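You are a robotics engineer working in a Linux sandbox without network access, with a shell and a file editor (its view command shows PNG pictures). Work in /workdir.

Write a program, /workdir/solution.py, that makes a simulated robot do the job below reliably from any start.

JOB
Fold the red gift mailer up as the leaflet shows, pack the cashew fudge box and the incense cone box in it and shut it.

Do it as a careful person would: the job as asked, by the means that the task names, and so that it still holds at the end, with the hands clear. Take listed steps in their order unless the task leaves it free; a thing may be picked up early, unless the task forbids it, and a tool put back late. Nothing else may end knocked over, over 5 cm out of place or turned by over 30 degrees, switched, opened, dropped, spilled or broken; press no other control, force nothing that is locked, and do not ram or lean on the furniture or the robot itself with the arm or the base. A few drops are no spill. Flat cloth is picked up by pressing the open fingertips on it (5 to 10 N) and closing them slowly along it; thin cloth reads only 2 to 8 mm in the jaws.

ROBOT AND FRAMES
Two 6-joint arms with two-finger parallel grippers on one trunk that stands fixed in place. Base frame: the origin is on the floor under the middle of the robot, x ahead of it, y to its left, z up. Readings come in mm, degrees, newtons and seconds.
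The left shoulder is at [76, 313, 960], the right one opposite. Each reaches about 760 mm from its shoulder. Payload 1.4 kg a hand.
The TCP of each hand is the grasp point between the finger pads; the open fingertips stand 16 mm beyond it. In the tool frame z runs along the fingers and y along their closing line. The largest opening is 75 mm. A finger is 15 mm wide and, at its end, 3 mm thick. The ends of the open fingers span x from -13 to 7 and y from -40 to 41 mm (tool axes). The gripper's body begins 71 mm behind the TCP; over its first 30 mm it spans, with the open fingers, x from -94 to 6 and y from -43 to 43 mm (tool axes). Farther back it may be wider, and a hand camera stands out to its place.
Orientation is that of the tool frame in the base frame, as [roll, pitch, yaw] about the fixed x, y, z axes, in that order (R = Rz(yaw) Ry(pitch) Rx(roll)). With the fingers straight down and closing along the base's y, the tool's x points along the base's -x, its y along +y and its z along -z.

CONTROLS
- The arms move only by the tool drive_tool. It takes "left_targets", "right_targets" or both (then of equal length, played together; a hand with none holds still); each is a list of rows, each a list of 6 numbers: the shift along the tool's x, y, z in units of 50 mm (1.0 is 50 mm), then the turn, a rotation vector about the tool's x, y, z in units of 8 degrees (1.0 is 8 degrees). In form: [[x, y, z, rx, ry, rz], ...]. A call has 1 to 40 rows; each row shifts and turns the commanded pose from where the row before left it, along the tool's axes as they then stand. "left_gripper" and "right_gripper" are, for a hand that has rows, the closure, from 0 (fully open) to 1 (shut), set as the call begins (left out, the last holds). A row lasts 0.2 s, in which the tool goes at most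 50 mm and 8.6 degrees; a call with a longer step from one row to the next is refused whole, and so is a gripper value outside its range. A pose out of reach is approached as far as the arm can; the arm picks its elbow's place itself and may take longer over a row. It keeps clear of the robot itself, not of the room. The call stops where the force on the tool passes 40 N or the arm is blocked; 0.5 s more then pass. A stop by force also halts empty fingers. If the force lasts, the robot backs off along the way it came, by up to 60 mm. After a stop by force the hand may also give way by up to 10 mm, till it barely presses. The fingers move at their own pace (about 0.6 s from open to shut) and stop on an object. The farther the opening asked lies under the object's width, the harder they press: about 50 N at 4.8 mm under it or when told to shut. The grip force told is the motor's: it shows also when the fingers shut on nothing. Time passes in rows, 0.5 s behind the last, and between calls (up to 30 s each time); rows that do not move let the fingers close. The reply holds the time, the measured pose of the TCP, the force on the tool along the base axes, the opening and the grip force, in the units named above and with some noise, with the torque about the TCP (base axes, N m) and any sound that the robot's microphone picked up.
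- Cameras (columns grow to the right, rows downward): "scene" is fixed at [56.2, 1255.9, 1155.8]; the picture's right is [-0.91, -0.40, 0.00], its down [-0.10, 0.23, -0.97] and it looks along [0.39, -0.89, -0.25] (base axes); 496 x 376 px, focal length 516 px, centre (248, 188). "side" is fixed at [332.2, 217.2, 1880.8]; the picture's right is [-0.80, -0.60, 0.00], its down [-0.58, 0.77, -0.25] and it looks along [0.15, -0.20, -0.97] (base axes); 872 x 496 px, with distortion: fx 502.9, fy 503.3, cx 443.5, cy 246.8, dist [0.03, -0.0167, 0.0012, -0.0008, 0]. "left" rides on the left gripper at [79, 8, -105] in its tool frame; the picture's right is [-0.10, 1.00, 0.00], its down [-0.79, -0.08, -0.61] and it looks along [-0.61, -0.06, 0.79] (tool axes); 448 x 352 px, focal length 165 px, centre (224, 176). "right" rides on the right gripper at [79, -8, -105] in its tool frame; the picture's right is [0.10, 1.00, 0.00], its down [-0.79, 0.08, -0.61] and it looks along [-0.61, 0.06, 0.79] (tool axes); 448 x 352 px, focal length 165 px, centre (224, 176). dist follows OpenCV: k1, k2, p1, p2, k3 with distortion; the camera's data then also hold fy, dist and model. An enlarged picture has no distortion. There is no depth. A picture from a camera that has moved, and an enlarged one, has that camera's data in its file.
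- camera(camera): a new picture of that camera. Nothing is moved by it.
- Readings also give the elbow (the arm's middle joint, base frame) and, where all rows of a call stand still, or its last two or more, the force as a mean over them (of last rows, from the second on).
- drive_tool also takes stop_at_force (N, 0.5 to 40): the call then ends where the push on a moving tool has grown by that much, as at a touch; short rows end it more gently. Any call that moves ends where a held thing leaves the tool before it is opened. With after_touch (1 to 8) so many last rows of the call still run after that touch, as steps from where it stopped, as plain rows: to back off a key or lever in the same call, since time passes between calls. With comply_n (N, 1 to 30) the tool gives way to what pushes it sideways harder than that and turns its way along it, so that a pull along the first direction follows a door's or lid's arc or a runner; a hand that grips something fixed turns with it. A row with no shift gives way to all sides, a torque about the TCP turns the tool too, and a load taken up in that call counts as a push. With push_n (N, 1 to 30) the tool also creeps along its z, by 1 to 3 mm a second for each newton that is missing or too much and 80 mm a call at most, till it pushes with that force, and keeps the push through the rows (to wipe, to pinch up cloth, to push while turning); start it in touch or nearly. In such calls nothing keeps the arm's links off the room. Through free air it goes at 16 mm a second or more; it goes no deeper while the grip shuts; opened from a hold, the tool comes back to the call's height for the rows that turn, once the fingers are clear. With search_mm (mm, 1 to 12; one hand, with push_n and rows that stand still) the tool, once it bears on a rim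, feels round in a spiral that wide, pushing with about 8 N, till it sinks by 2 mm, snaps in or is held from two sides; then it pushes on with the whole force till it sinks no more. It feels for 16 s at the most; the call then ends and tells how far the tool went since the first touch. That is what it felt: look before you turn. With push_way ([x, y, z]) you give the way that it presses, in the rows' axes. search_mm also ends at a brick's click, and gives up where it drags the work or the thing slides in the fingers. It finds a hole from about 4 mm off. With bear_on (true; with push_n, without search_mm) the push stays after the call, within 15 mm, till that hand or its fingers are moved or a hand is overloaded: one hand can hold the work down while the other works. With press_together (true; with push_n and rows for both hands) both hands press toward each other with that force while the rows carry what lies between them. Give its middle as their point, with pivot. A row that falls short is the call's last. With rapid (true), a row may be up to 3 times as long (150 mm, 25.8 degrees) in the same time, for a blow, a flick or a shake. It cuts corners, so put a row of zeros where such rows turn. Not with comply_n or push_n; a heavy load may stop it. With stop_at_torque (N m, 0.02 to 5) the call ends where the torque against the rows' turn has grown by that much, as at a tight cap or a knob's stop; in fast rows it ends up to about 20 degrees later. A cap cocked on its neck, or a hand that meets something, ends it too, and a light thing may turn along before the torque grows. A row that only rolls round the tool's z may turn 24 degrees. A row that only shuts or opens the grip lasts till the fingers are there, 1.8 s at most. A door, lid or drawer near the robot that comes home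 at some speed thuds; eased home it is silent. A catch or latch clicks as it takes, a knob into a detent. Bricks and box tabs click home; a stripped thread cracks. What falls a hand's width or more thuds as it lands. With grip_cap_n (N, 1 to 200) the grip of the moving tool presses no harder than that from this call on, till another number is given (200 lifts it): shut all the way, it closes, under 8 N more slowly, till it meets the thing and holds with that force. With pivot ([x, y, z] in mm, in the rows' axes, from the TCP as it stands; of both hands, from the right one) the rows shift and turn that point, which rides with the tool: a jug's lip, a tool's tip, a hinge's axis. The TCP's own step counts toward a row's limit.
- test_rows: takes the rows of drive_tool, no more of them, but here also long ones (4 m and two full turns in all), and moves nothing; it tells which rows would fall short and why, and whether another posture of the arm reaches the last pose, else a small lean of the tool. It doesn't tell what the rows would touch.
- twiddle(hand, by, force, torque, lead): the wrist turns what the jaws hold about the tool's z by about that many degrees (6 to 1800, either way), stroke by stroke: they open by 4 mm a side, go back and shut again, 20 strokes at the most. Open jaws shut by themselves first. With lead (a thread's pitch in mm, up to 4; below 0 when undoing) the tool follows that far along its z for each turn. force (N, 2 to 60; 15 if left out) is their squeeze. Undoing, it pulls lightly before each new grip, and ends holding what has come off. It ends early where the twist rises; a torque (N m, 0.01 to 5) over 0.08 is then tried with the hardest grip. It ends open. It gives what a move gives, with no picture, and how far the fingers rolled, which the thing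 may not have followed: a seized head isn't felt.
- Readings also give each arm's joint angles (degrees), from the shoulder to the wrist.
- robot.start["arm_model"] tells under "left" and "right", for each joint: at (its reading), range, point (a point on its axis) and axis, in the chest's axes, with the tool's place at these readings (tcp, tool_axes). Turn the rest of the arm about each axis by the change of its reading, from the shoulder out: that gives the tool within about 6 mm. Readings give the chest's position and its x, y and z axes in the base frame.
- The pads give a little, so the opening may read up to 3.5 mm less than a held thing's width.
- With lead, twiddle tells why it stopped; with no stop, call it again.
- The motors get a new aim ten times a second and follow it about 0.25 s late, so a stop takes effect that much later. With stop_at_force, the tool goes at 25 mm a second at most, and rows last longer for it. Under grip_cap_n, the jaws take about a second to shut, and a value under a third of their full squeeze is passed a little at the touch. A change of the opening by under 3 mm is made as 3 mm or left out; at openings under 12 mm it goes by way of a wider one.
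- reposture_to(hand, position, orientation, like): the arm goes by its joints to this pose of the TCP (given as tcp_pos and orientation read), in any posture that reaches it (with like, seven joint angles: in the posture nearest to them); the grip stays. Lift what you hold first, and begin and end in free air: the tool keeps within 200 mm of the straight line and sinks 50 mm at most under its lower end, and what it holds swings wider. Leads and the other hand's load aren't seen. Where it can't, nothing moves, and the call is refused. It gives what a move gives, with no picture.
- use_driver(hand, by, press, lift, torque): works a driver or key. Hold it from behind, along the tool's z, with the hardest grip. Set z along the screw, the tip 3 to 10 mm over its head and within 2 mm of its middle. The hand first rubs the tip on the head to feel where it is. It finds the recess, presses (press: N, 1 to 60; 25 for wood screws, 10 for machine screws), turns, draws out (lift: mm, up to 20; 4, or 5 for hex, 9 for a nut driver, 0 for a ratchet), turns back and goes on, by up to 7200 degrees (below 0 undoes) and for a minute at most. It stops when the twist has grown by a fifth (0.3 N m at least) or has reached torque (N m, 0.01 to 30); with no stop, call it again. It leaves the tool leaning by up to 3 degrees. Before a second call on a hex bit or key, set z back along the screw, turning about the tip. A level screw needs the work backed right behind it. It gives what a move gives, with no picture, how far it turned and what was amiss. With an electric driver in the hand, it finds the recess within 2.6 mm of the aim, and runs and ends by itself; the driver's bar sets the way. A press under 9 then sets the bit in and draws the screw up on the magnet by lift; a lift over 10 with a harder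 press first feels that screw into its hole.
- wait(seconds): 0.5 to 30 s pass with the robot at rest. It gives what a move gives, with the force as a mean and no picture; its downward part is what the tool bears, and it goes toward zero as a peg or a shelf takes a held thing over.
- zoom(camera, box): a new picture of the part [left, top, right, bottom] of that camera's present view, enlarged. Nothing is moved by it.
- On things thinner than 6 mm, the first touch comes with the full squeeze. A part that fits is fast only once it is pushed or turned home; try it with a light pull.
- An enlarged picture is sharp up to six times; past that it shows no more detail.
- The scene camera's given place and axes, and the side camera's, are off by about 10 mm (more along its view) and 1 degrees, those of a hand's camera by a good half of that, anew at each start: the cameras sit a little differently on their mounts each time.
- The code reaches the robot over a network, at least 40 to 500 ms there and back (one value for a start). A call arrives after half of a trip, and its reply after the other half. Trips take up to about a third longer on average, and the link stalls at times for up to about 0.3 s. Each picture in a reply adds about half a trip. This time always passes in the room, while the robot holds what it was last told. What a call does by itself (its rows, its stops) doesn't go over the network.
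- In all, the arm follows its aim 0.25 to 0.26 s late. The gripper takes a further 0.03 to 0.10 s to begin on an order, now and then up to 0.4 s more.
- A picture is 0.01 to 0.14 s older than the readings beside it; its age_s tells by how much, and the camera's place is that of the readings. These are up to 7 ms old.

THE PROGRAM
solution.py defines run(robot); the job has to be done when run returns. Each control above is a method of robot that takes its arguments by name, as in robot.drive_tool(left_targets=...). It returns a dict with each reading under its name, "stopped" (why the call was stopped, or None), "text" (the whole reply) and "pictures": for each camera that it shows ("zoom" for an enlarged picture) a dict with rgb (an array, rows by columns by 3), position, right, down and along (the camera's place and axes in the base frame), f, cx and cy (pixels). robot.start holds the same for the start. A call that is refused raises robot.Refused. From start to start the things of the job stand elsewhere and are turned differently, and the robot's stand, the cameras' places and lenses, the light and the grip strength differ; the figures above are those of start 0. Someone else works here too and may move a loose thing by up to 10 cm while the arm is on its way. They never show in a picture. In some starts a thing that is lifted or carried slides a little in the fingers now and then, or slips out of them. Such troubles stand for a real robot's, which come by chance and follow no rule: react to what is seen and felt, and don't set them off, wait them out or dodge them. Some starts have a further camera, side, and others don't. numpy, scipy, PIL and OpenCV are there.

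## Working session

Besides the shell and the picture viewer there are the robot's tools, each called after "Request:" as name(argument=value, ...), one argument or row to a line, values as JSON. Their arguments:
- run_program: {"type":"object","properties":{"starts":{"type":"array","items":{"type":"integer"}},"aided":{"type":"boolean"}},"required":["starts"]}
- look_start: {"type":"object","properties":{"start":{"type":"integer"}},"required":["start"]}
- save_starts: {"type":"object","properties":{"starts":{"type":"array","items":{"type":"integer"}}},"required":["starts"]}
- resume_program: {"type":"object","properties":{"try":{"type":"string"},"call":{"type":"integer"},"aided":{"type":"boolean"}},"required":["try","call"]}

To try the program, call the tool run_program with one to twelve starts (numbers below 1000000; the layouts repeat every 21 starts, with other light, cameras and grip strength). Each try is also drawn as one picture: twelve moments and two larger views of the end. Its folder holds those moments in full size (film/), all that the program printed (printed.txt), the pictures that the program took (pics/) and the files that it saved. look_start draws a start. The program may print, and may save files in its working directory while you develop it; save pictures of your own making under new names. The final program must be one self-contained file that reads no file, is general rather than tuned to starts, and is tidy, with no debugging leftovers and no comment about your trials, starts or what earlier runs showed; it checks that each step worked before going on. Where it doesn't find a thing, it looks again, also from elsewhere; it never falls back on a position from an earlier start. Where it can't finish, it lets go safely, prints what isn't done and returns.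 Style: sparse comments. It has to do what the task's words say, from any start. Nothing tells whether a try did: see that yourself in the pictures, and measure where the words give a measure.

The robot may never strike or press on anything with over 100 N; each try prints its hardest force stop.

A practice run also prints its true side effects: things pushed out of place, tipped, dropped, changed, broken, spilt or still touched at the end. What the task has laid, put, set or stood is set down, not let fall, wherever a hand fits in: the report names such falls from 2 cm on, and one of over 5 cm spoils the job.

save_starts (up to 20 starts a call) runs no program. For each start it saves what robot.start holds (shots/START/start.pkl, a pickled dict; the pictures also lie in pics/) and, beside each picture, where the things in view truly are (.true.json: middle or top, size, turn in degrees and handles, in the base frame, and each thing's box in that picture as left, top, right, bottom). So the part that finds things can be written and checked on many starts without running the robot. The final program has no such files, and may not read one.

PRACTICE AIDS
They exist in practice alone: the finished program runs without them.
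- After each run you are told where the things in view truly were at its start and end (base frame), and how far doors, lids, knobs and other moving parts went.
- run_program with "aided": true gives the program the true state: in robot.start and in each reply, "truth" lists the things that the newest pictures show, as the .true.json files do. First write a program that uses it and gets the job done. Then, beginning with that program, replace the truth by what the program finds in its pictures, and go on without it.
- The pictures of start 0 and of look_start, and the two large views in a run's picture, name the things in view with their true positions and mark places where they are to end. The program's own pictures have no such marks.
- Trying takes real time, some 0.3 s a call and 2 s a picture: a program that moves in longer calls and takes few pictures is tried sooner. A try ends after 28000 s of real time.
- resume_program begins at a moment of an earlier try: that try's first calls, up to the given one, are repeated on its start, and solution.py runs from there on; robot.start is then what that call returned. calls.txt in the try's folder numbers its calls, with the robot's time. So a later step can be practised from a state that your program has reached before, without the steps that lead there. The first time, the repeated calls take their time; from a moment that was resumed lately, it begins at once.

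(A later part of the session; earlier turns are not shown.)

```bash
cd /workdir && cat src/*.py > solution.py && cmp solution.py old/final_097.py && wc -l src/*.py && cat src/f_job.py
```

```text
  140 src/a_core.py
  278 src/b_arm.py
   81 src/c_shape.py
  131 src/c_space.py
  297 src/d_sight.py
  161 src/e_gauge.py
  171 src/e_table.py
  175 src/f_job.py
  590 src/g_steps.py
 2024 total


# -------------------------------------------------- work on the mailer, in its frame

def at(p, R, force=(0, 0, 0)):
    return pose(R, p), vec(force)


class Flap:
    """A fingertip's poses and forces in polar coordinates about a crease."""

    def __init__(self, arm, folds, name, along):
        parent, hinge, axis, _ = PANELS[name]
        self.arm = arm
        self.frame = panel_poses(folds)[parent] @ pose(facing(EZ, axis), hinge + along * np.abs(axis))
        self.axes = self.frame[:3, :3]

    def polar(self, angle, radius, R, inward=0, across=0, up=0):
        _, out, round_ = (self.axes @ about(0, angle)).T
        return at(self.frame[:3, 3] + radius * out + up * EZ, R, across * round_ - inward * out)

    def arc(self, angle, radius, hand, inward=0, across=0, up=0):
        """hand: tilt toward the crease, dip of one corner of the fingertip, turn."""
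        tilt, dip, turn = (*hand, 0, 0)[:3]
        R = about(2, -turn * self.arm.side) @ lean(0, -tilt, 90 + 90 * self.arm.side) @ about(1, dip)
        return self.polar(angle, radius, self.axes @ R, inward, across, up)


class Bench:
    """Looking at the mailer, reaching it and holding it."""

    def __init__(self, robot):
        self.body = Body(robot)
        self.left, self.right = self.body.left, self.body.right
        self.mailer = self.table = self.holder = None
        self.cameras, self.laid = [], {}

    def views(self):
        return ([take_view(self.body, arm) for arm in self.body.arms.values()]
                + [camera.view(self.mailer.dots()) for camera in self.cameras])

    def overviews(self):
        return [camera.view(block((220, 850), (-480, 600), [self.table.z])) for camera in self.cameras]

    def look(self, *unsure):
        """Find the mailer anew, and the angles of the folds named."""
        mailer, share = fit_mailer(self.views(), self.mailer, unsure)
        if share < 0.5:
            raise Failed("the mailer does not look as expected")
        self.mailer = mailer

    def world(self, stop):
        T, force = stop if isinstance(stop, tuple) else (stop, np.zeros(3))
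        return self.mailer.place @ T, self.mailer.place[:3, :3] @ force

    def where(self, arm, q=None):
        return inv(self.mailer.place) @ arm.tool(q) @ shift(arm.point)

    def read(self, flap):
        _, y, z = carry(inv(flap.frame), self.where(flap.arm)[:3, 3])
        return atand(z, y), np.hypot(y, z)

    def move(self, arm, *way, **pace):
        self.body.move(arm, *map(self.world, way), **pace)

    def follow(self, arm, *way, **pace):
        self.body.follow(arm, *map(self.world, way), **pace)

    def go(self, arm, q):
        if np.abs(q - arm.goal).max() > 0.5 or abs(arm.width - arm.opening) > 5:
            if arm.adrift:
                self.body.anchor(arm)
            other = self.body.other(arm)
            stops = [arm.goal, *Space(arm, self.table.z, self.mailer.dots(), other, [other.goal]).route(arm.goal, q)]
            self.body.swing(arm, *stops[1:])
            if norm(arm.push()) > 12:
                self.body.swing(arm, *stops[-2::-1])
                raise Failed(f"the {arm.name} arm has met something on its way")

    def park(self, arm, turn=0):
        arm.opening = 75
        self.go(arm, PARK + (turn, 0, 0, 0, 0, 0))

    def travel(self, arm, stop):
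        """Bring the arm's working point to a pose through free air."""
        self.go(arm, arm.reach([self.world(stop)[0]])[0])

    def approach(self, *stops):
        """Travel to the mailer, and after it if it has been moved meanwhile."""
        for _ in range(3):
            before = self.mailer.place
            for arm, stop in stops:
                self.travel(arm, stop)
            self.look()
            if apart(before, self.mailer.place) < 14:
                return
            if apart(before, self.mailer.place) > 50:
                break
        raise Failed("the mailer has been moved")

    def press_on(self, arm, spot, R, force):
        self.move(arm, at((*spot, 12), R), at((*spot, 4), R, (0, 0, -5)), at((*spot, 4), R, force))

    def lift_off(self, arm, *way, up=90):
        T = self.where(arm)
        self.move(arm, (T, arm.force * (0, 0, 0.7)), T, *(way or [shift(0, 0, up) @ T]))

    def pinch(self, arm, T, opening, back):
        arm.opening, arm.point = opening, TIP
        self.approach((arm, T @ shift(0, 0, -back)))
        self.move(arm, T, step=8)
        self.body.grip(arm, 0, 4, grip_cap_n=200)
        if not 1 < arm.width < 6:
            raise Failed("the card is not in the jaws")

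    def let_go(self, arm, opening=40, back=55):
        self.body.grip(arm, opening)
        self.move(arm, self.where(arm, arm.goal) @ shift(0, 0, -back))

    def clamp(self, arm, bear=15):
        """Hold the mailer down by its front wall."""
        if self.holder is not arm:
            self.unclamp()
            self.park(self.body.other(arm))
            self.pinch(arm, CLAMPS[arm.name], 40, 50)
            self.holder = arm
        if abs(arm.force[2] + bear) > 1:
            self.move(arm, (self.where(arm, arm.goal), -bear * EZ))

    def unclamp(self):
        if self.holder:
            self.clamp(self.holder, 0)
            arm, self.holder = self.holder, None
            self.let_go(arm)

    def tow(self, arm, wish, margin=18, within=20):
        """Slide the mailer by its front wall to a free place near the wished one."""
        goal = self.table.spot(self.mailer, wish, margin)
        for _ in range(2):
            if apart(self.mailer.place, goal) < within:
                return
            self.clamp(arm, 0)
            self.park(self.body.other(arm))
            start, hold = self.mailer.place, self.where(arm, arm.goal)
            ways = [[pose(blend(start, goal, f)[:3, :3], blend(start, goal, f + lead * f * (1 - f))[:3, 3])
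                     for f in np.linspace(0, 1, 9)] for lead in (0, 1.2, -1.2)]
            way = min(ways, key=lambda way: sum(self.table.lack(Mailer(T, self.mailer.folds)) for T in way))
            self.body.move(arm, *(way @ hold), step=10, turn=5)
            self.mailer.place = goal
            self.look()
            if norm((self.where(arm) - hold)[:3, 3]) > 12 or arm.width < 1:
                self.unclamp()

    def back_off(self):
        """Let go of everything and take both hands away."""
        if self.table is None:
            return
        arms = sorted(self.body.arms.values(), key=lambda arm: (arm is self.holder, norm(arm.force)))
        busy = [arm for arm in arms if norm((arm.goal - PARK)[1:]) > 8]
        for arm in busy + [arm for arm in arms if arm not in busy]:
            with contextlib.suppress(Failed):
                if arm in busy:
                    T = self.where(arm)
                    self.move(arm, T)
                    arm.load = arm.load[:0]
                    if arm.width > arm.opening + 0.8:
                        self.body.grip(arm, max(arm.width + 7, 24))
                    self.move(arm, T @ shift(0, 0, -30))
                    self.move(arm, shift(0, 0, 20) @ T @ shift(0, 0, -60))
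            with contextlib.suppress(Failed):
                self.park(arm)
        self.holder = None


CLAMPS = {"left": pose(lean(24, 0, 180), (-60, -61.5, 40)), "right": pose(lean(-28, 0, 0), (45, -61.5, 40))}
```

```bash
cd /workdir && cat src/g_steps.py
```

```text
# --------------------------------------------------------------- the steps

ATTEMPTS = 5
LID_GIVE = 3.5  # mm per newton

# Where the arms reach the mailer best for each kind of work: x, y and turn.
FOR_WALLS, FOR_EARS, FOR_ROLLING = (433, 188, -4), (377, 250, -94), (400, 202, -92)
FOR_PACKING = (390, 140, -122), (382, 165, -120), (372, 190, -116)
FOR_SHUTTING = (435, 200, -10)
FOR_WINGS = {"L": (415, 195, -80), "R": (415, 200, -92)}

# The hand's lean at each angle of a flap that it folds.
LEANS = {
    "earFL": [(-62, 10, 25, 15), (-20, 12, 30, 12), (20, 20, 27, 3), (70, 30, 10, 0), (110, 30, -3, -10),
              (160, 27, -13, -30)],
    "earBL": [(-62, 36, 4, -85), (20, 40, 5, -70), (70, 38, 16, -60), (110, 34, 26, -43), (160, 28, 39, -28)],
    "earFR": [(-62, -14, 20, 0), (-20, -17, 26, 0), (20, -35, 30, 0), (70, -48, 15, -25), (110, -48, 3, -45),
              (160, -46, -8, -55)],
    "earBR": [(-62, -50, -10, -90), (-20, -45, -13, -90), (20, -41, 0, -105), (70, -40, 10, -120),
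              (110, -35, 25, -135), (148, -31, 40, -138)],
    "wingL": [(-30, 20, -8, -75), (0, 25, -10, -75), (40, 28, -5, -60), (80, 28, 5, -45), (120, 25, 18, -30),
              (145, 25, 28, -15), (170, 25, 35, -15)],
    "wingR": [(-30, -40, -10, -150), (0, -45, -15, -150), (40, -35, -5, -150), (80, -28, 5, -150),
              (120, -25, 20, -140), (145, -25, 30, -135), (170, -30, 40, -145)]}


def lean_at(name, angle):
    angles, *columns = vec(LEANS[name]).T
    return lean(*[np.interp(angle, angles, column) for column in columns])


class Job(Bench):
    """The steps of the leaflet; attempt counts the repeats of each."""

    def hand_of(self, name):
        return self.left if name[-1] == "L" else self.right

    def survey(self, attempt):
        self.mailer, views = Gauge(self.body).calibrate(10 + 3 * attempt, turn=(0, 0, 20, -20)[attempt % 4])
        self.table, self.cameras = Table(views, self.mailer), []
        before, share = fit_mailer(views[:2], self.mailer, [])
        self.look()
        if share < 0.5 or apart(before.place, self.mailer.place) > 13 + 3 * attempt:
            raise Failed("the blank has been moved")
        cameras = [FixedCamera(self.body, name) for name in self.body.fixed_cameras]
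        self.cameras = [camera for camera in cameras if camera.align(self.mailer)]
        wide = self.overviews()
        self.table = Table(views + 3 * wide, self.mailer)
        boxes = [spot_box(views[1::-1] + wide + views[:1:-1], name, self.mailer) for name in GOODS]
        if all(place is not None for place in boxes):
            self.table.mark_tray(*[place[:3, 3] for place in boxes])

    def lay_ready(self, attempt):
        if attempt == 2:
            self.survey(attempt)
        self.slide_blank(attempt, 20)

    def slide_blank(self, attempt, within):
        arm, goal = self.left, self.table.spot(self.mailer, FOR_WALLS)
        for _ in range(7):
            if apart(self.mailer.place, goal) < within + 6 * attempt:
                return
            leg, pad = plan_slide(arm, self.table, self.mailer, goal)
            arm.opening, arm.point = 75, TIP
            self.approach((arm, shift(0, 0, 65) @ pad))
            if apart(self.mailer.place, leg[0]) > 12:
                continue
            self.move(arm, shift(0, 0, 8) @ pad, (pad, -20 * EZ))
            way = leg @ pad
            ahead = unit(np.gradient(way[:, :3, 3], axis=0))
            self.body.move(arm, *zip(way, 7.5 * ahead - 20 * EZ), step=4)
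            T = arm.tool() @ shift(TIP) @ inv(pad)
            self.mailer.place = flat_pose(*T[:2, 3], yaw_of(T), self.table.z)
            self.lift_off(arm, up=65)
            self.look()
        raise Failed("the blank does not come to its place")

    def ready(self, flap, length):
        flap.arm.opening, flap.arm.point = 75, vec(-5, 37.5 * flap.arm.side, 16)
        return flap.arm, flap.arc(0, length + 8, (5,), up=60)

    def scoop(self, flap, length):
        """Raise a flat flap's edge by friction and tilt one fingertip in under it."""
        arm, upright = flap.arm, (4.5, 0, 6)
        for push in (5, 5.8, 6.6):
            self.move(arm, self.ready(flap, length)[1], flap.arc(0, length + 7, upright, up=6))
            self.move(arm, *[flap.arc(0, length + gap, upright, force, 3 - push, -1.5)
                             for gap, force in ((7, 0), (1, 3), (-1, push))], step=3)
            edge, lift = self.read(flap)[1], (push, 0.7, 12.5)
            if edge > length - 14:
                self.move(arm, flap.arc(0, edge, upright, push), *[flap.arc(0, edge, hand, *lift) for hand in (
                    upright, (3, -25, 8), (15, -25, 0))], step=3, turn=3)
                if self.read(flap)[1] > edge - 12:
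                    break
            self.move(arm, shift(0, 0, 25) @ self.where(arm))
        else:
            raise Failed("the fingertip slips over the edge")
        for hand in ((30, -24, -6), (46, -20, -10), (52, -20, -8), (58, -18, -8)):
            self.move(arm, flap.arc(0, edge, hand, *lift), turn=3)
            if hand[0] > 40 and self.read(flap)[1] < edge - 4:
                return

    def crease_front(self, attempt):
        arm, other, R = self.right, self.left, lean(0, -30, 180)
        flap = Flap(arm, {}, "F", -70)
        self.slide_blank(attempt, 40)
        other.opening, other.point = 0, TIP
        self.approach((other, at((-60, 80, 70), R)), self.ready(flap, 63))
        self.press_on(other, (-60, 80), R, (0, -3, -20))
        self.scoop(flap, 63)
        self.move(arm, flap.arc(0, 57, (54, -20, -8), 2, 0.7, 14), flap.arc(0, 48, (56, -15, -5), 1.5, 0.7, 12),
                  flap.arc(0, 47, (54, -12, -4), up=6), step=4, turn=3)
        self.lift_off(other, at((-60, 80, 38), R), at((-60, 5, 40), R))
        self.press_on(other, (-60, 5), R, (0, -3, -22))
        self.move(arm, flap.arc(15, 49, (50, -12, -4), 1, 5), step=4, turn=3)
        for force in (6, 8, 10, 12):
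            self.move(arm, flap.arc(28, 52, (50, -8, -3), 1, force), step=4, turn=3)
            if self.read(flap)[0] > 26:
                break
        self.move(arm, flap.arc(43, 50, (50, -6), 0, 4.5), flap.arc(10, 55, (48,)), flap.arc(10, 75, (48,)),
                  flap.arc(40, 110, (40,)), step=6)
        self.lift_off(other)

    def crease_back(self, attempt):
        arm, other, R = self.left, self.right, lean(5, 38, 180)
        flap = Flap(arm, {}, "B", -40)
        self.slide_blank(attempt, 45)
        other.opening, other.point = 0, TIP
        self.approach(self.ready(flap, 239.3), (other, at((-40, -22, 70), R)))
        self.press_on(other, (-40, -22), R, (0, 3, -22))
        self.scoop(flap, 239.3)
        self.move(arm, flap.arc(8, 236, (50, -20, -8), 2, 1.5), flap.arc(20, 230, (52, -25, -3), 1.5, 2),
                  flap.arc(35, 222, (50, -25), 1, 2), flap.arc(50, 220, (45, -25), 0, 1),
                  flap.arc(68, 220, (45, -25), 0, 1), step=8, turn=3)
        self.move(arm, *[flap.arc(a, 220, (48, -25)) for a in (55, 40, 20)], flap.arc(20, 260, (38, -25)))
        self.lift_off(other, up=60)

    def crank(self, flap, angles, radius, hand, force):
        """Push a wall round, harder where it trails."""
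        for angle in angles:
            for _ in range(3):
                self.move(flap.arm, flap.arc(angle, radius, hand(angle), 0, force), step=7)
                lag = angle - self.read(flap)[0]
                force = np.clip(force + 0.15 * np.radians(lag) * radius, 0, 11)
                if lag < 15:
                    break

    def overfold(self, flap, radius, hand, top, slant):
        """Press a wall far past upright, so that it springs back to upright."""
        force, angle, way = 10, 138, flap.axes @ (0, -sind(slant), -cosd(slant))
        while angle < top - 1 and force < 32:
            force = min(force + np.clip((top - angle) / 2, 2, 6), 32)
            self.move(flap.arm, (flap.arc(min(angle + 6, top), radius, hand)[0], force * way), rest=1)
            angle, reached = self.read(flap)
            if not radius - 20 < reached < radius + 15:
                break
        self.move(flap.arm, (flap.arc(145, radius, hand)[0], 7 * way))

    def raise_back(self, attempt):
        arm, other, R, hand = self.left, self.right, lean(0, 52, 180), (50, -33)
        flap, start = Flap(arm, {}, "B", -40), self.mailer.folds["B"]
        if start < 60:
            self.slide_blank(attempt, 50)
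            angles = np.linspace(max(start - 12, 7), 92, 8)
            way = [flap.arc(angles[0], 265, hand)] + [flap.arc(a, 215, hand, 0, max(a - 20, 0) / 60) for a in angles]
        else:
            way = [flap.arc(min(start, 90) - 18, 140, hand)]
        arm.opening, other.opening, arm.point, other.point = 0, 0, TIP, TIP
        self.approach((arm, way[0]), (other, at((-40, -40, 55), R)))
        self.press_on(other, (-40, -40), R, (0, 3, -20))
        self.move(arm, *way, flap.arc(90, 140, hand, 1, 2), flap.arc(88, 56, hand, 2, 4))
        self.crank(flap, (100, 115, 130), 53, lambda a: (95 - a / 2, a / 4 - 42), 4.5)
        self.move(arm, (flap.arc(135, 53, (28, -9))[0], vec(0, -3.3, -9)))
        self.lift_off(other, at((-40, -75, 38), R), at((-40, -150, 70), lean(0, 58, 180)),
                      at((20, -235, 80), lean(0, 40, 180)))
        self.mailer.folds["B"] = 145
        self.go(other, PARK)
        self.overfold(flap, 53, (20, -5), 162 + 4 * attempt, 18)
        self.move(arm, *[flap.arc(a, 55, (90 - a / 2, -15), (a - 85) / 25, (a - 85) / 16) for a in (130, 115, 100, 85)],
                  flap.arc(62, 65, (50, -20)), step=6)
        self.move(arm, self.where(arm, arm.goal) @ shift(0, 0, -60))

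    def raise_front(self, attempt):
        arm, other, R = self.right, self.left, lean(11, 5, 180)
        flap, start = Flap(arm, {}, "F", -25), min(self.mailer.folds["F"], 85)
        low = max(8, start - 17)
        arm.opening, other.opening, arm.point, other.point = 0, 0, TIP, TIP
        self.approach((arm, flap.arc(max(40, low), 110, (45,))), (other, at((-62, -20, 70), R)))
        self.press_on(other, (-62, 12), R, (0, -2, -20))
        self.move(arm, flap.arc(low + 4, 80, (48,)), (flap.arc(0, 80, (48,))[0], -3 * EZ), step=7)
        floor = self.where(arm)[2, 3] - 1.5
        self.move(arm, *[flap.arc(low + a, r, (48,), up=floor) for a, r in ((0, 80), (-1, 72), (1, 58))])
        self.move(arm, flap.arc(low + 2, 50, (51, -4), up=floor))
        self.crank(flap, np.arange(136, low + 10, -18)[::-1], 48, lambda a: (52, -4), 4.5 if start < 50 else 2)
        self.move(arm, (flap.arc(141, 50, (50, -4))[0], vec(0, 4, -11)))
        self.lift_off(other, at((-70, 8, 45), R), at((-85, -4, 80), R), at((-145, -12, 130), lean(5, 2, 180)))
        self.overfold(flap, 48, (34, -4), 162 + 4 * attempt, 13)
        self.move(arm, *[flap.arc(a, 50, (40, -4), (a - 85) / 25, (a - 85) / 14) for a in (130, 115, 100, 85)],
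                  flap.arc(60, 55, (40,)), step=6)
        self.move(arm, flap.arc(60, 110, (30,)))

    def eased(self, arm, name, angles, way):
        other, start = self.body.other(arm), self.mailer.folds[name]
        poses = ease(arm, [self.world(stop)[0] for stop in way],
                     [self.mailer.bent(**{name: max(a + 8, start)}) for a in angles], other, [other.goal])
        return [(T, force) for T, (_, force) in zip(inv(self.mailer.place) @ poses, way)]

    def fold_ear(self, attempt, name):
        arm = self.hand_of(name)
        self.tow(self.left, FOR_EARS)
        self.clamp(self.body.other(arm))
        folds, top = self.mailer.folds, LEANS[name][-1][0] + 4 * attempt
        start = min(folds[name], 90)

        def stop(a, radius, height):
            flap = Flap(arm, folds, name, WALLS[name[-2]] * (61.5 + height))
            return flap.polar(a, radius, lean_at(name, a), across=np.clip((a - start) / 50, 0, 1))

        angles = np.r_[start - 28, np.linspace(start - 12, top, int(top - start) // 20 + 2)]
        arm.opening, arm.point = 0, TIP
        way = self.eased(arm, name, angles, [stop(angles[0], np.interp(start, (0, 40), (66, 47)), 34)] + [
            stop(a, np.interp(a, (-40, 20, 100), (48, 43, 38)), np.interp(a, (20, 65, top), (13, 21, 10)))
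            for a in angles[1:]])
        self.travel(arm, way[0])
        self.follow(arm, *way[1:])
        back = [shift(0, 0, max(way[-1][0][2, 3] - T[2, 3], -5) * (a > 85)) @ T
                for a, (T, _) in zip(angles, way) if a > 45][::-1]
        self.move(arm, *back, shift(0, 0, 60) @ back[-1] @ shift(0, 0, -20))

    def crease_side(self, attempt, side):
        """One hand tips the mailer, so that a finger of the other gets under its side and can raise it."""
        arm, name, s = self.hand_of(side), "outer" + side, SIDES[side]
        other, flap, hand = self.body.other(arm), Flap(arm, {}, name, -13), (50, -20)
        self.tow(self.left, FOR_ROLLING if side == "L" else FOR_EARS)
        self.clamp(other, 0)
        arm.opening, arm.point = 60, vec(-5, 30 * arm.side, 16)
        self.approach((arm, flap.arc(0, 155, hand, up=50)))
        hold = self.where(other, other.goal)
        tipped = pose(about(1, -s * (9 + attempt)), (-103 * s, 0, 5)) @ shift(103 * s, 0, 0)
        self.move(other, tipped @ hold, step=5, turn=2)
        self.move(arm, flap.arc(0, 150, hand, up=18 + attempt), flap.arc(0, 112, hand, up=18 + attempt), step=8)
        self.move(other, (hold, vec(1.5 * s, 0, -15)))
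        self.move(arm, flap.arc(20, 114, (52, -25), 1.5, 2), flap.arc(35, 114, (50, -25), 1, 2),
                  *[flap.arc(a, 112, (tilt, -25), 0, 1.5) for a, tilt in ((50, 45), (70, 32), (88, 25))],
                  step=8, turn=3)
        self.move(arm, flap.arc(70, 112, (30, -25)), flap.arc(50, 112, (45, -25)), flap.arc(33, 114, (52, -25)),
                  flap.arc(33, 152, (50, -25)), step=10)

    def prop_back(self, arm, name):
        """Push the lid forward by a wing till the back wall is upright."""
        def stop(wall, angle, radius, **push):
            flap = Flap(arm, self.mailer.folds | {"B": wall}, name, 170)
            return flap.polar(angle, radius, lean_at(name, -30), **push)

        start, arm.opening, arm.point = self.mailer.folds["B"], 0, TIP
        self.travel(arm, stop(start, -25, 72, up=25))
        self.move(arm, stop(start, -25, 38), *[stop(85, -8, 32), stop(97, -8, 32, across=3)] * 2, stop(82, -25, 38),
                  stop(82, -25, 72, up=25), step=7)
        self.mailer.folds["B"] = max(start, 82)

    def roll_side(self, attempt, side):
        """Stand the outer wall up, roll the inner wall over the ears and squeeze till both tabs click."""
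        arm, s = self.hand_of(side), SIDES[side]
        self.tow(self.left, FOR_ROLLING)
        self.clamp(self.body.other(arm))
        folds = self.mailer.folds
        if side == "R" and folds["B"] < 79 + 5 * attempt:
            self.prop_back(arm, "wingR")

        def stop(inside, z, tilt=0, push=0, down=0, v=-8, slant=26):
            return at((s * (103.2 - inside), v, z), about(1, s * tilt) @ lean(0, slant, -90), (-s * push, 0, -down))
< truncated lines 274-292 >
...   self.move(arm, stop(-3, 52, 35, 3), stop(-3, 50, 16, 2, 2), turn=3)
        for a in (115, 135, 150, 162):
            jaws(11 + 35 * sind(a))
            self.move(arm, stop(8 + 35 * sind(a), 68 + 35 * cosd(a), tilt * sind(a), 0, 4 * sind(a)), rest=1, step=5)
        self.stroke_down(arm, stop)
        self.press_top(arm, stop)
        self.body.grip(arm, 36)
        self.move(arm, stop(3.5, 85), stop(-25, 115, v=-35))

    def clicked(self):
        return self.body.heard.count("click") > 1

    def stroke_down(self, arm, stop):
        """Squeeze the rolled wall shut and draw its inner side down, so that the tabs enter their slots."""
        self.body.heard, arm.point = "", TIP
        for z in (19, 35) * 4:
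            stuck, arm.opening = z < 20 and arm.width > 12, 28
            self.move(arm, stop(5, z, down=2 * stuck, v=-2), step=8, rest=1)
            self.body.grip(arm, 8, 5)
            self.move(arm, stop(3.5, z - 8, down=13, v=-2), step=3, rest=1)
            self.move(arm, stop(3.5, z - 4, v=-2))
            if self.clicked() or z > 20 and arm.width < 12:
                break

    def press_top(self, arm, stop):
        """Bear on the wall's top with the heel of the hand while the fingertips keep it shut."""
        def heel(z, down=0, slant=45):
            return stop(3.5, z, down=down, v=-35, slant=slant)

        self.body.grip(arm, 16, 2)
        arm.point = HEEL
        self.move(arm, heel(84, slant=30), heel(80), heel(74), step=4, turn=3)
        for opening in (9.5, 9, 8.5) * 2:
            if not self.clicked():
                self.body.grip(arm, opening, 5)
            self.move(arm, heel(66, 3), heel(66, 19 - 4 * arm.side), step=3, rest=2)
            self.body.grip(arm, 13)
            self.move(arm, heel(72))
            if self.clicked():
                break
        self.body.grip(arm, 20, 2)
        self.move(arm, heel(92, slant=26), step=4, turn=3)
        arm.point = TIP

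    def pack(self, attempt, name):
        arm = self.right
        self.unclamp()
        self.park(self.left, -25)
        if attempt and self.is_packed(name):
            return
        place = self.seek(name)
        self.make_room(name, place)
        place, hold = self.pick(name, place)
        try:
            self.body.move(arm, shift(0, 0, 45) @ place @ hold)
            self.approach((arm, self.berth(name, 90) @ hold))
            self.set_down(name, lambda z: self.mailer.place @ self.berth(name, z) @ hold)
        except Failed:
            self.check_hold(name)
            self.travel(arm, inv(self.mailer.place) @ shift(0, 0, 45) @ place @ hold)
            self.set_down(name, lambda z: shift(0, 0, z / 2) @ place @ hold)
            raise
        if not self.is_packed(name):
            raise Failed("the box is not in the mailer")

    def berth(self, name, z):
        """A box's place in the mailer, z above where it is let go: the first at the back, the second before it."""
        size, u, v, floor, roll = GOODS[name], 8, 22, CARD, 22
        if name != FIRST:
            first = self.laid[FIRST]
            v, roll = np.clip(first[:, 1].min() - 25, -29, -23), -7
            if first[:, 1].min() < -13:
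                (u, v, _), floor, roll = np.clip(first.mean(0), (-25, -15, 0), (25, 2, 0)), CARD + GOODS[FIRST][2], 0
        middle = (u + 3 * max(z - 80, 0), np.interp(z, (0, 80, 90), (v, min(v, 10), -42)),
                  floor + z + size[1] / 2 * abs(sind(roll)) + size[2] / 2 * cosd(roll))
        return pose(about(0, roll), middle) @ shift(0, 0, -size[2] / 2)

    def is_packed(self, name):
        arm = self.right
        arm.opening, arm.point = 75, TIP
        for stop in (at((35, -72, 120), lean(-25, 0, -90)), at((50, -45, 150), lean(-30, -8, -70))):
            self.travel(arm, stop)
            place = find_box(take_view(self.body, arm), name, self.mailer, inside=True)
            if place is not None:
                self.laid[name] = carry(inv(self.mailer.place) @ place, CORNERS * GOODS[name])
                return True
        return False

    def seek(self, name):
        for turn in (0, 35, -30):
            self.park(self.right, turn)
            place = find_box(take_view(self.body, self.right), name, self.mailer)
            if place is None:
                place = spot_box(self.overviews()[::-1] + [take_view(self.body, self.left)], name, self.mailer)
            if place is not None:
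                return place
        raise Failed("the box is not to be seen")

    def best_hold(self, name, place, mailer):
        """The cost of the best way to take a box and to pack it, how to face the box and the hand's pose on it."""
        arm, (_, width, height), options = self.right, GOODS[name], []
        card, berths = cKDTree(mailer.dots()), mailer.place @ vec([self.berth(name, z) for z in (0, 80, 90)])

        def cost(poses, gap):
            arm.opening, arm.point = width + gap, TIP
            short = np.maximum(vec(4, 4, 16, 4, 4, 4) - room_in_joints(arm.angles(poses @ shift(-TIP))), 0).max()
            return crowding(arm, poses, card, self.table.z, []).sum() + 6 * short ** 2

        for tilt in (28, 22, 34, 40, 12):
            hold = pose(lean(-tilt, 0, 0), (-4, 0, height - 10.5))
            packing = cost(berths @ hold, 6) + abs(tilt - 27)
            for half, roll in np.ndindex(2, 3):
                turn, roll = about(2, 180 * half), 9 * roll - 9
                poses = shift([(0, 0, 0), (0, 0, 50)]) @ place @ pose(turn @ about(0, roll))
                taking = cost(poses @ hold, 23) + 25 * abs(roll)
                options.append((packing + 2 * taking, pose(turn @ about(0, roll)), hold))
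        return min(options, key=lambda option: option[0])

    def make_room(self, name, place):
        """Bring the mailer to where the right hand reaches it and has room to take the box."""
        spots = [self.table.spot(self.mailer, wish) for wish in FOR_PACKING] + [self.mailer.place]
        costs = [self.best_hold(name, place, Mailer(spot, self.mailer.folds))[0] for spot in spots]
        best = spots[np.argmin(costs + np.r_[[60] * len(FOR_PACKING), 0])]
        self.tow(self.right, (*best[:2, 3], yaw_of(best)), 12)
        self.unclamp()
        self.park(self.left, -25)

    def pick(self, name, place):
        """Take a box across its width; gives its place and the hand's pose on it."""
        arm = self.right
        for _ in range(5):
            before, (_, turn, hold) = place, self.best_hold(name, place, self.mailer)
            self.travel(arm, inv(self.mailer.place) @ shift(0, 0, 45) @ place @ turn @ hold)
            place = find_box(take_view(self.body, arm), name, self.mailer)
            place = self.seek(name) if place is None else place
            place = min(place, place @ flat_pose(0, 0, 180), key=lambda T: apart(T, before))
            if apart(place, before) < 25 and norm(arm.at() - place[:3, 3]) < 80:
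                break
        else:
            raise Failed("the box is not where it was seen")
        place = place @ turn
        for z in (25, 0):
            self.body.move(arm, shift(0, 0, z) @ place @ hold, step=8)
            self.body.settle(arm, 1.5, 3)
        self.body.grip(arm, 0, 8, grip_cap_n=12)
        balls = block(np.linspace(-0.4, 0.4, 5), (-0.27, 0.27), (0.25, 0.75)) * GOODS[name]
        arm.load = np.c_[carry(shift(TIP) @ inv(hold), balls), [12] * len(balls)]
        self.check_hold(name)
        return place, hold

    def check_hold(self, name):
        if not len(self.right.load) or abs(self.right.width - GOODS[name][1]) > 7:
            raise Failed("the box is not in the jaws")

    def set_down(self, name, above):
        arm = self.right
        self.check_hold(name)
        self.body.move(arm, above(80), above(8), step=8)
        self.body.settle(arm, 1.5, 3)
        self.body.move(arm, (above(0), -3 * EZ), step=3)
        self.move(arm, shift(0, 0, 3) @ self.where(arm), step=2)
        arm.load = arm.load[:0]
        self.body.grip(arm, GOODS[name][1] + 6, 6)
        self.body.move(arm, above(80), above(90), step=9)

    def fold_wing(self, attempt, side):
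        """Break a wing's crease, let the lid spring back, then push the wing right round, harder where it trails."""
        arm, name = self.hand_of(side), "wing" + side
        self.tow(self.body.other(arm), FOR_WINGS[side])
        self.clamp(self.body.other(arm))
        flap, angles = Flap(arm, self.mailer.folds, name, 170), np.r_[-35, -30, np.linspace(0, 167 + 2 * attempt, 14)]
        arm.opening, arm.point = 0, TIP
        way = self.eased(arm, name, angles, [flap.polar(-35, 72, lean_at(name, -35), up=25)] + [
            flap.polar(a, 38, lean_at(name, a), 0.12, 1) for a in angles[1:]])
        self.travel(arm, way[0])
        self.move(arm, way[1][0])
        for stroke, most in ((way[2:8], 8), (way[3:], 5.5)):
            force = vec(1.5, 0)
            for T, across in stroke:
                axes = vec(across, unit((T - flap.frame)[:3, 3]))
                for _ in range(4):
                    goal = shift(0, LID_GIVE * min(force[0] * across[1], 0), 0) @ T
                    self.move(arm, (goal, force @ axes), step=6)
                    lag = axes @ (goal - self.where(arm))[:3, 3] - (0, 2)
                    force, before = np.clip(force + (0.2, 0.12) * lag, (2, 0), (most, 2)), force
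                    if ((lag < 4) | (force == before)).all():
                        break
            self.move(arm, (goal, (4 + attempt, force[1]) @ axes), rest=1)
            self.move(arm, *[T for T, _ in stroke[:0:-1]])
        self.move(arm, self.where(arm, arm.goal) @ shift(0, 0, -40))

    def fold_tuck(self, attempt):
        arm = self.left
        self.tow(arm, FOR_SHUTTING)
        self.unclamp()

        def hold(angle):
            return panel_poses(self.mailer.folds | {"tuck": angle})["tuck"] @ pose(
                facing((sind(48), -cosd(48), 0), -EY), (-15, 270, 0))

        start = self.mailer.folds["tuck"]
        self.pinch(arm, hold(start), 45, 60)
        self.move(arm, *[(hold(max(a, start)), vec(0, back, -8))
                         for a, back in ((0, 0), (25, 2.5), (50, 1.5), (80 + 5 * attempt, 1.5))], turn=4)
        self.move(arm, (hold(60), vec(0, 0.5, -6)), hold(44))
        self.let_go(arm, 30, 60)

    def on_lid(self, panel, reach, lid, bend, roll, press=0, off=0):
        T = panel_poses(self.mailer.folds | {"lid": lid, "tuck": bend})[panel]
        spot = carry(T, PANELS[panel][1] + (-15, reach, -2.5 - off))
        return at(spot, about(0, -roll) @ lean(20, 0, 180), press * T[:3, 2])

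    def tuck_in(self):
        """One finger bends the tuck in, the other pushes the lid; the hand carries both down."""
        arm, on, tuck = self.left, self.on_lid, self.mailer.folds["tuck"]

        def jaws(opening, finger):
            arm.opening, arm.point = opening, vec(6, finger * opening / 2, 16)

        jaws(75, -1)
        self.approach((arm, on("tuck", 44, 0, tuck, 35, off=25)))
        self.follow(arm, on("tuck", 44, 0, tuck, 35), on("tuck", 42, 10, tuck + 6, 35, 2.5),
                    on("tuck", 40, 14, 68, 35, 5), on("tuck", 39, 10, 92, 35, 6), on("tuck", 39, 7, 110, 35, 5.5))
        jaws(49, -1)
        self.move(arm, on("tuck", 39, 7, 113, 35, 5.5), rest=2)
        way = (16, -0.5, 6), (26, -1.5, 6.5), (38, -0.5, 6), (50, 0.5, 5.5), (60, 1, 5), (68, 1, 4.5), (78, 0.5, 4.5)
        self.follow(arm, *[(on("tuck", 39, lid, 116, max(42 - lid, -33))[0], vec(0, back, -down))
                           for lid, back, down in way])
        jaws(49, 1)
        reach = norm(self.where(arm)[1:3, 3] - (61.5, 64.6))
        for opening, lid, roll in ((49, 76, -18), (58, 77, 0), (75, 78, 4)):
            jaws(opening, 1)
            self.move(arm, on("lid", reach, lid, 0, roll, 6.5), turn=4, rest=1)
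        return reach

    def shut_lid(self, attempt):
        arm, lid = self.left, self.mailer.folds["lid"]
        if lid < 20:
            self.tow(arm, FOR_SHUTTING, within=35)
        if lid > 70:
            reach, arm.opening, arm.point = 105, 0, TIP
            self.approach((arm, self.on_lid("lid", reach, lid, 0, 0, off=40)))
        else:
            self.unclamp()
            reach = self.tuck_in()
        self.move(arm, *[self.on_lid("lid", reach, 90, 0, 4, press) for press in (7, 14 + 2 * attempt)], step=4, rest=1)
        self.lift_off(arm)
        self.park(arm)

    def steps(self):
        """Title, action, the folds that should result, and the good and the bearable angle of the first."""
        yield "find the blank", self.survey
        yield "lay the blank ready", self.lay_ready
        yield "crease the front wall", self.crease_front, {"F": 19}, (11, 9)
        yield "crease the back wall", self.crease_back, {"B": 25}, (15, 12)
        yield "stand the back wall up", self.raise_back, {"B": 93, "earBL": -37, "earBR": -37}, (89, 80)
        yield "stand the front wall up", self.raise_front, {"F": 88, "earFL": -20, "earFR": -20}, (84, 76)
        for hand, side in (("right", "R"), ("left", "L")):
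            for wall, name in (("back", "earB" + side), ("front", "earF" + side)):
                yield f"fold the {wall} {hand} ear in", partial(self.fold_ear, name=name), {name: 86}, (72, 60)
        for hand, side in (("right", "R"), ("left", "L")):
            yield f"fold the {hand} wall up", partial(self.crease_side, side=side), {"outer" + side: 41}, (28, 20)
            yield (f"lock the {hand} wall", partial(self.roll_side, side=side),
                   {name + side: 90 for name in LOCKED[:3]}, (72, 72))
        for name in GOODS:
            yield "pack the " + name, partial(self.pack, name=name)
        for hand, side in (("left", "L"), ("right", "R")):
            yield f"fold the {hand} wing", partial(self.fold_wing, side=side), {"wing" + side: 92}, (86, 78)
        yield "fold the tuck flap", self.fold_tuck, {"tuck": 39}, (28, 22)
        yield "shut the lid", self.shut_lid, {"lid": 90, "tuck": 89}, (86, 84)

    def carry_out(self, title, action, folds=(), least=()):
        def done(attempt):
            self.look(*folds)
            return folds and self.mailer.folds[next(iter(folds))] > np.interp(attempt, (0, 2), least)

        for attempt in range(ATTEMPTS):
            try:
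                if attempt:
                    self.back_off()
                    if action != self.survey and done(attempt - 1):
                        return True
                action(attempt)
                self.mailer.folds.update(folds)
                if not folds or done(attempt):
                    return True
            except (Failed, ValueError, cv2.error) as trouble:
                print(f"{title}: {trouble}")
        return False


def run(robot):
    job = Job(robot)
    steps = list(job.steps())
    while steps and job.carry_out(*steps[0]):
        steps.pop(0)
    job.back_off()
    if steps:
        print("Not done: " + ", ".join(step[0] for step in steps))
```

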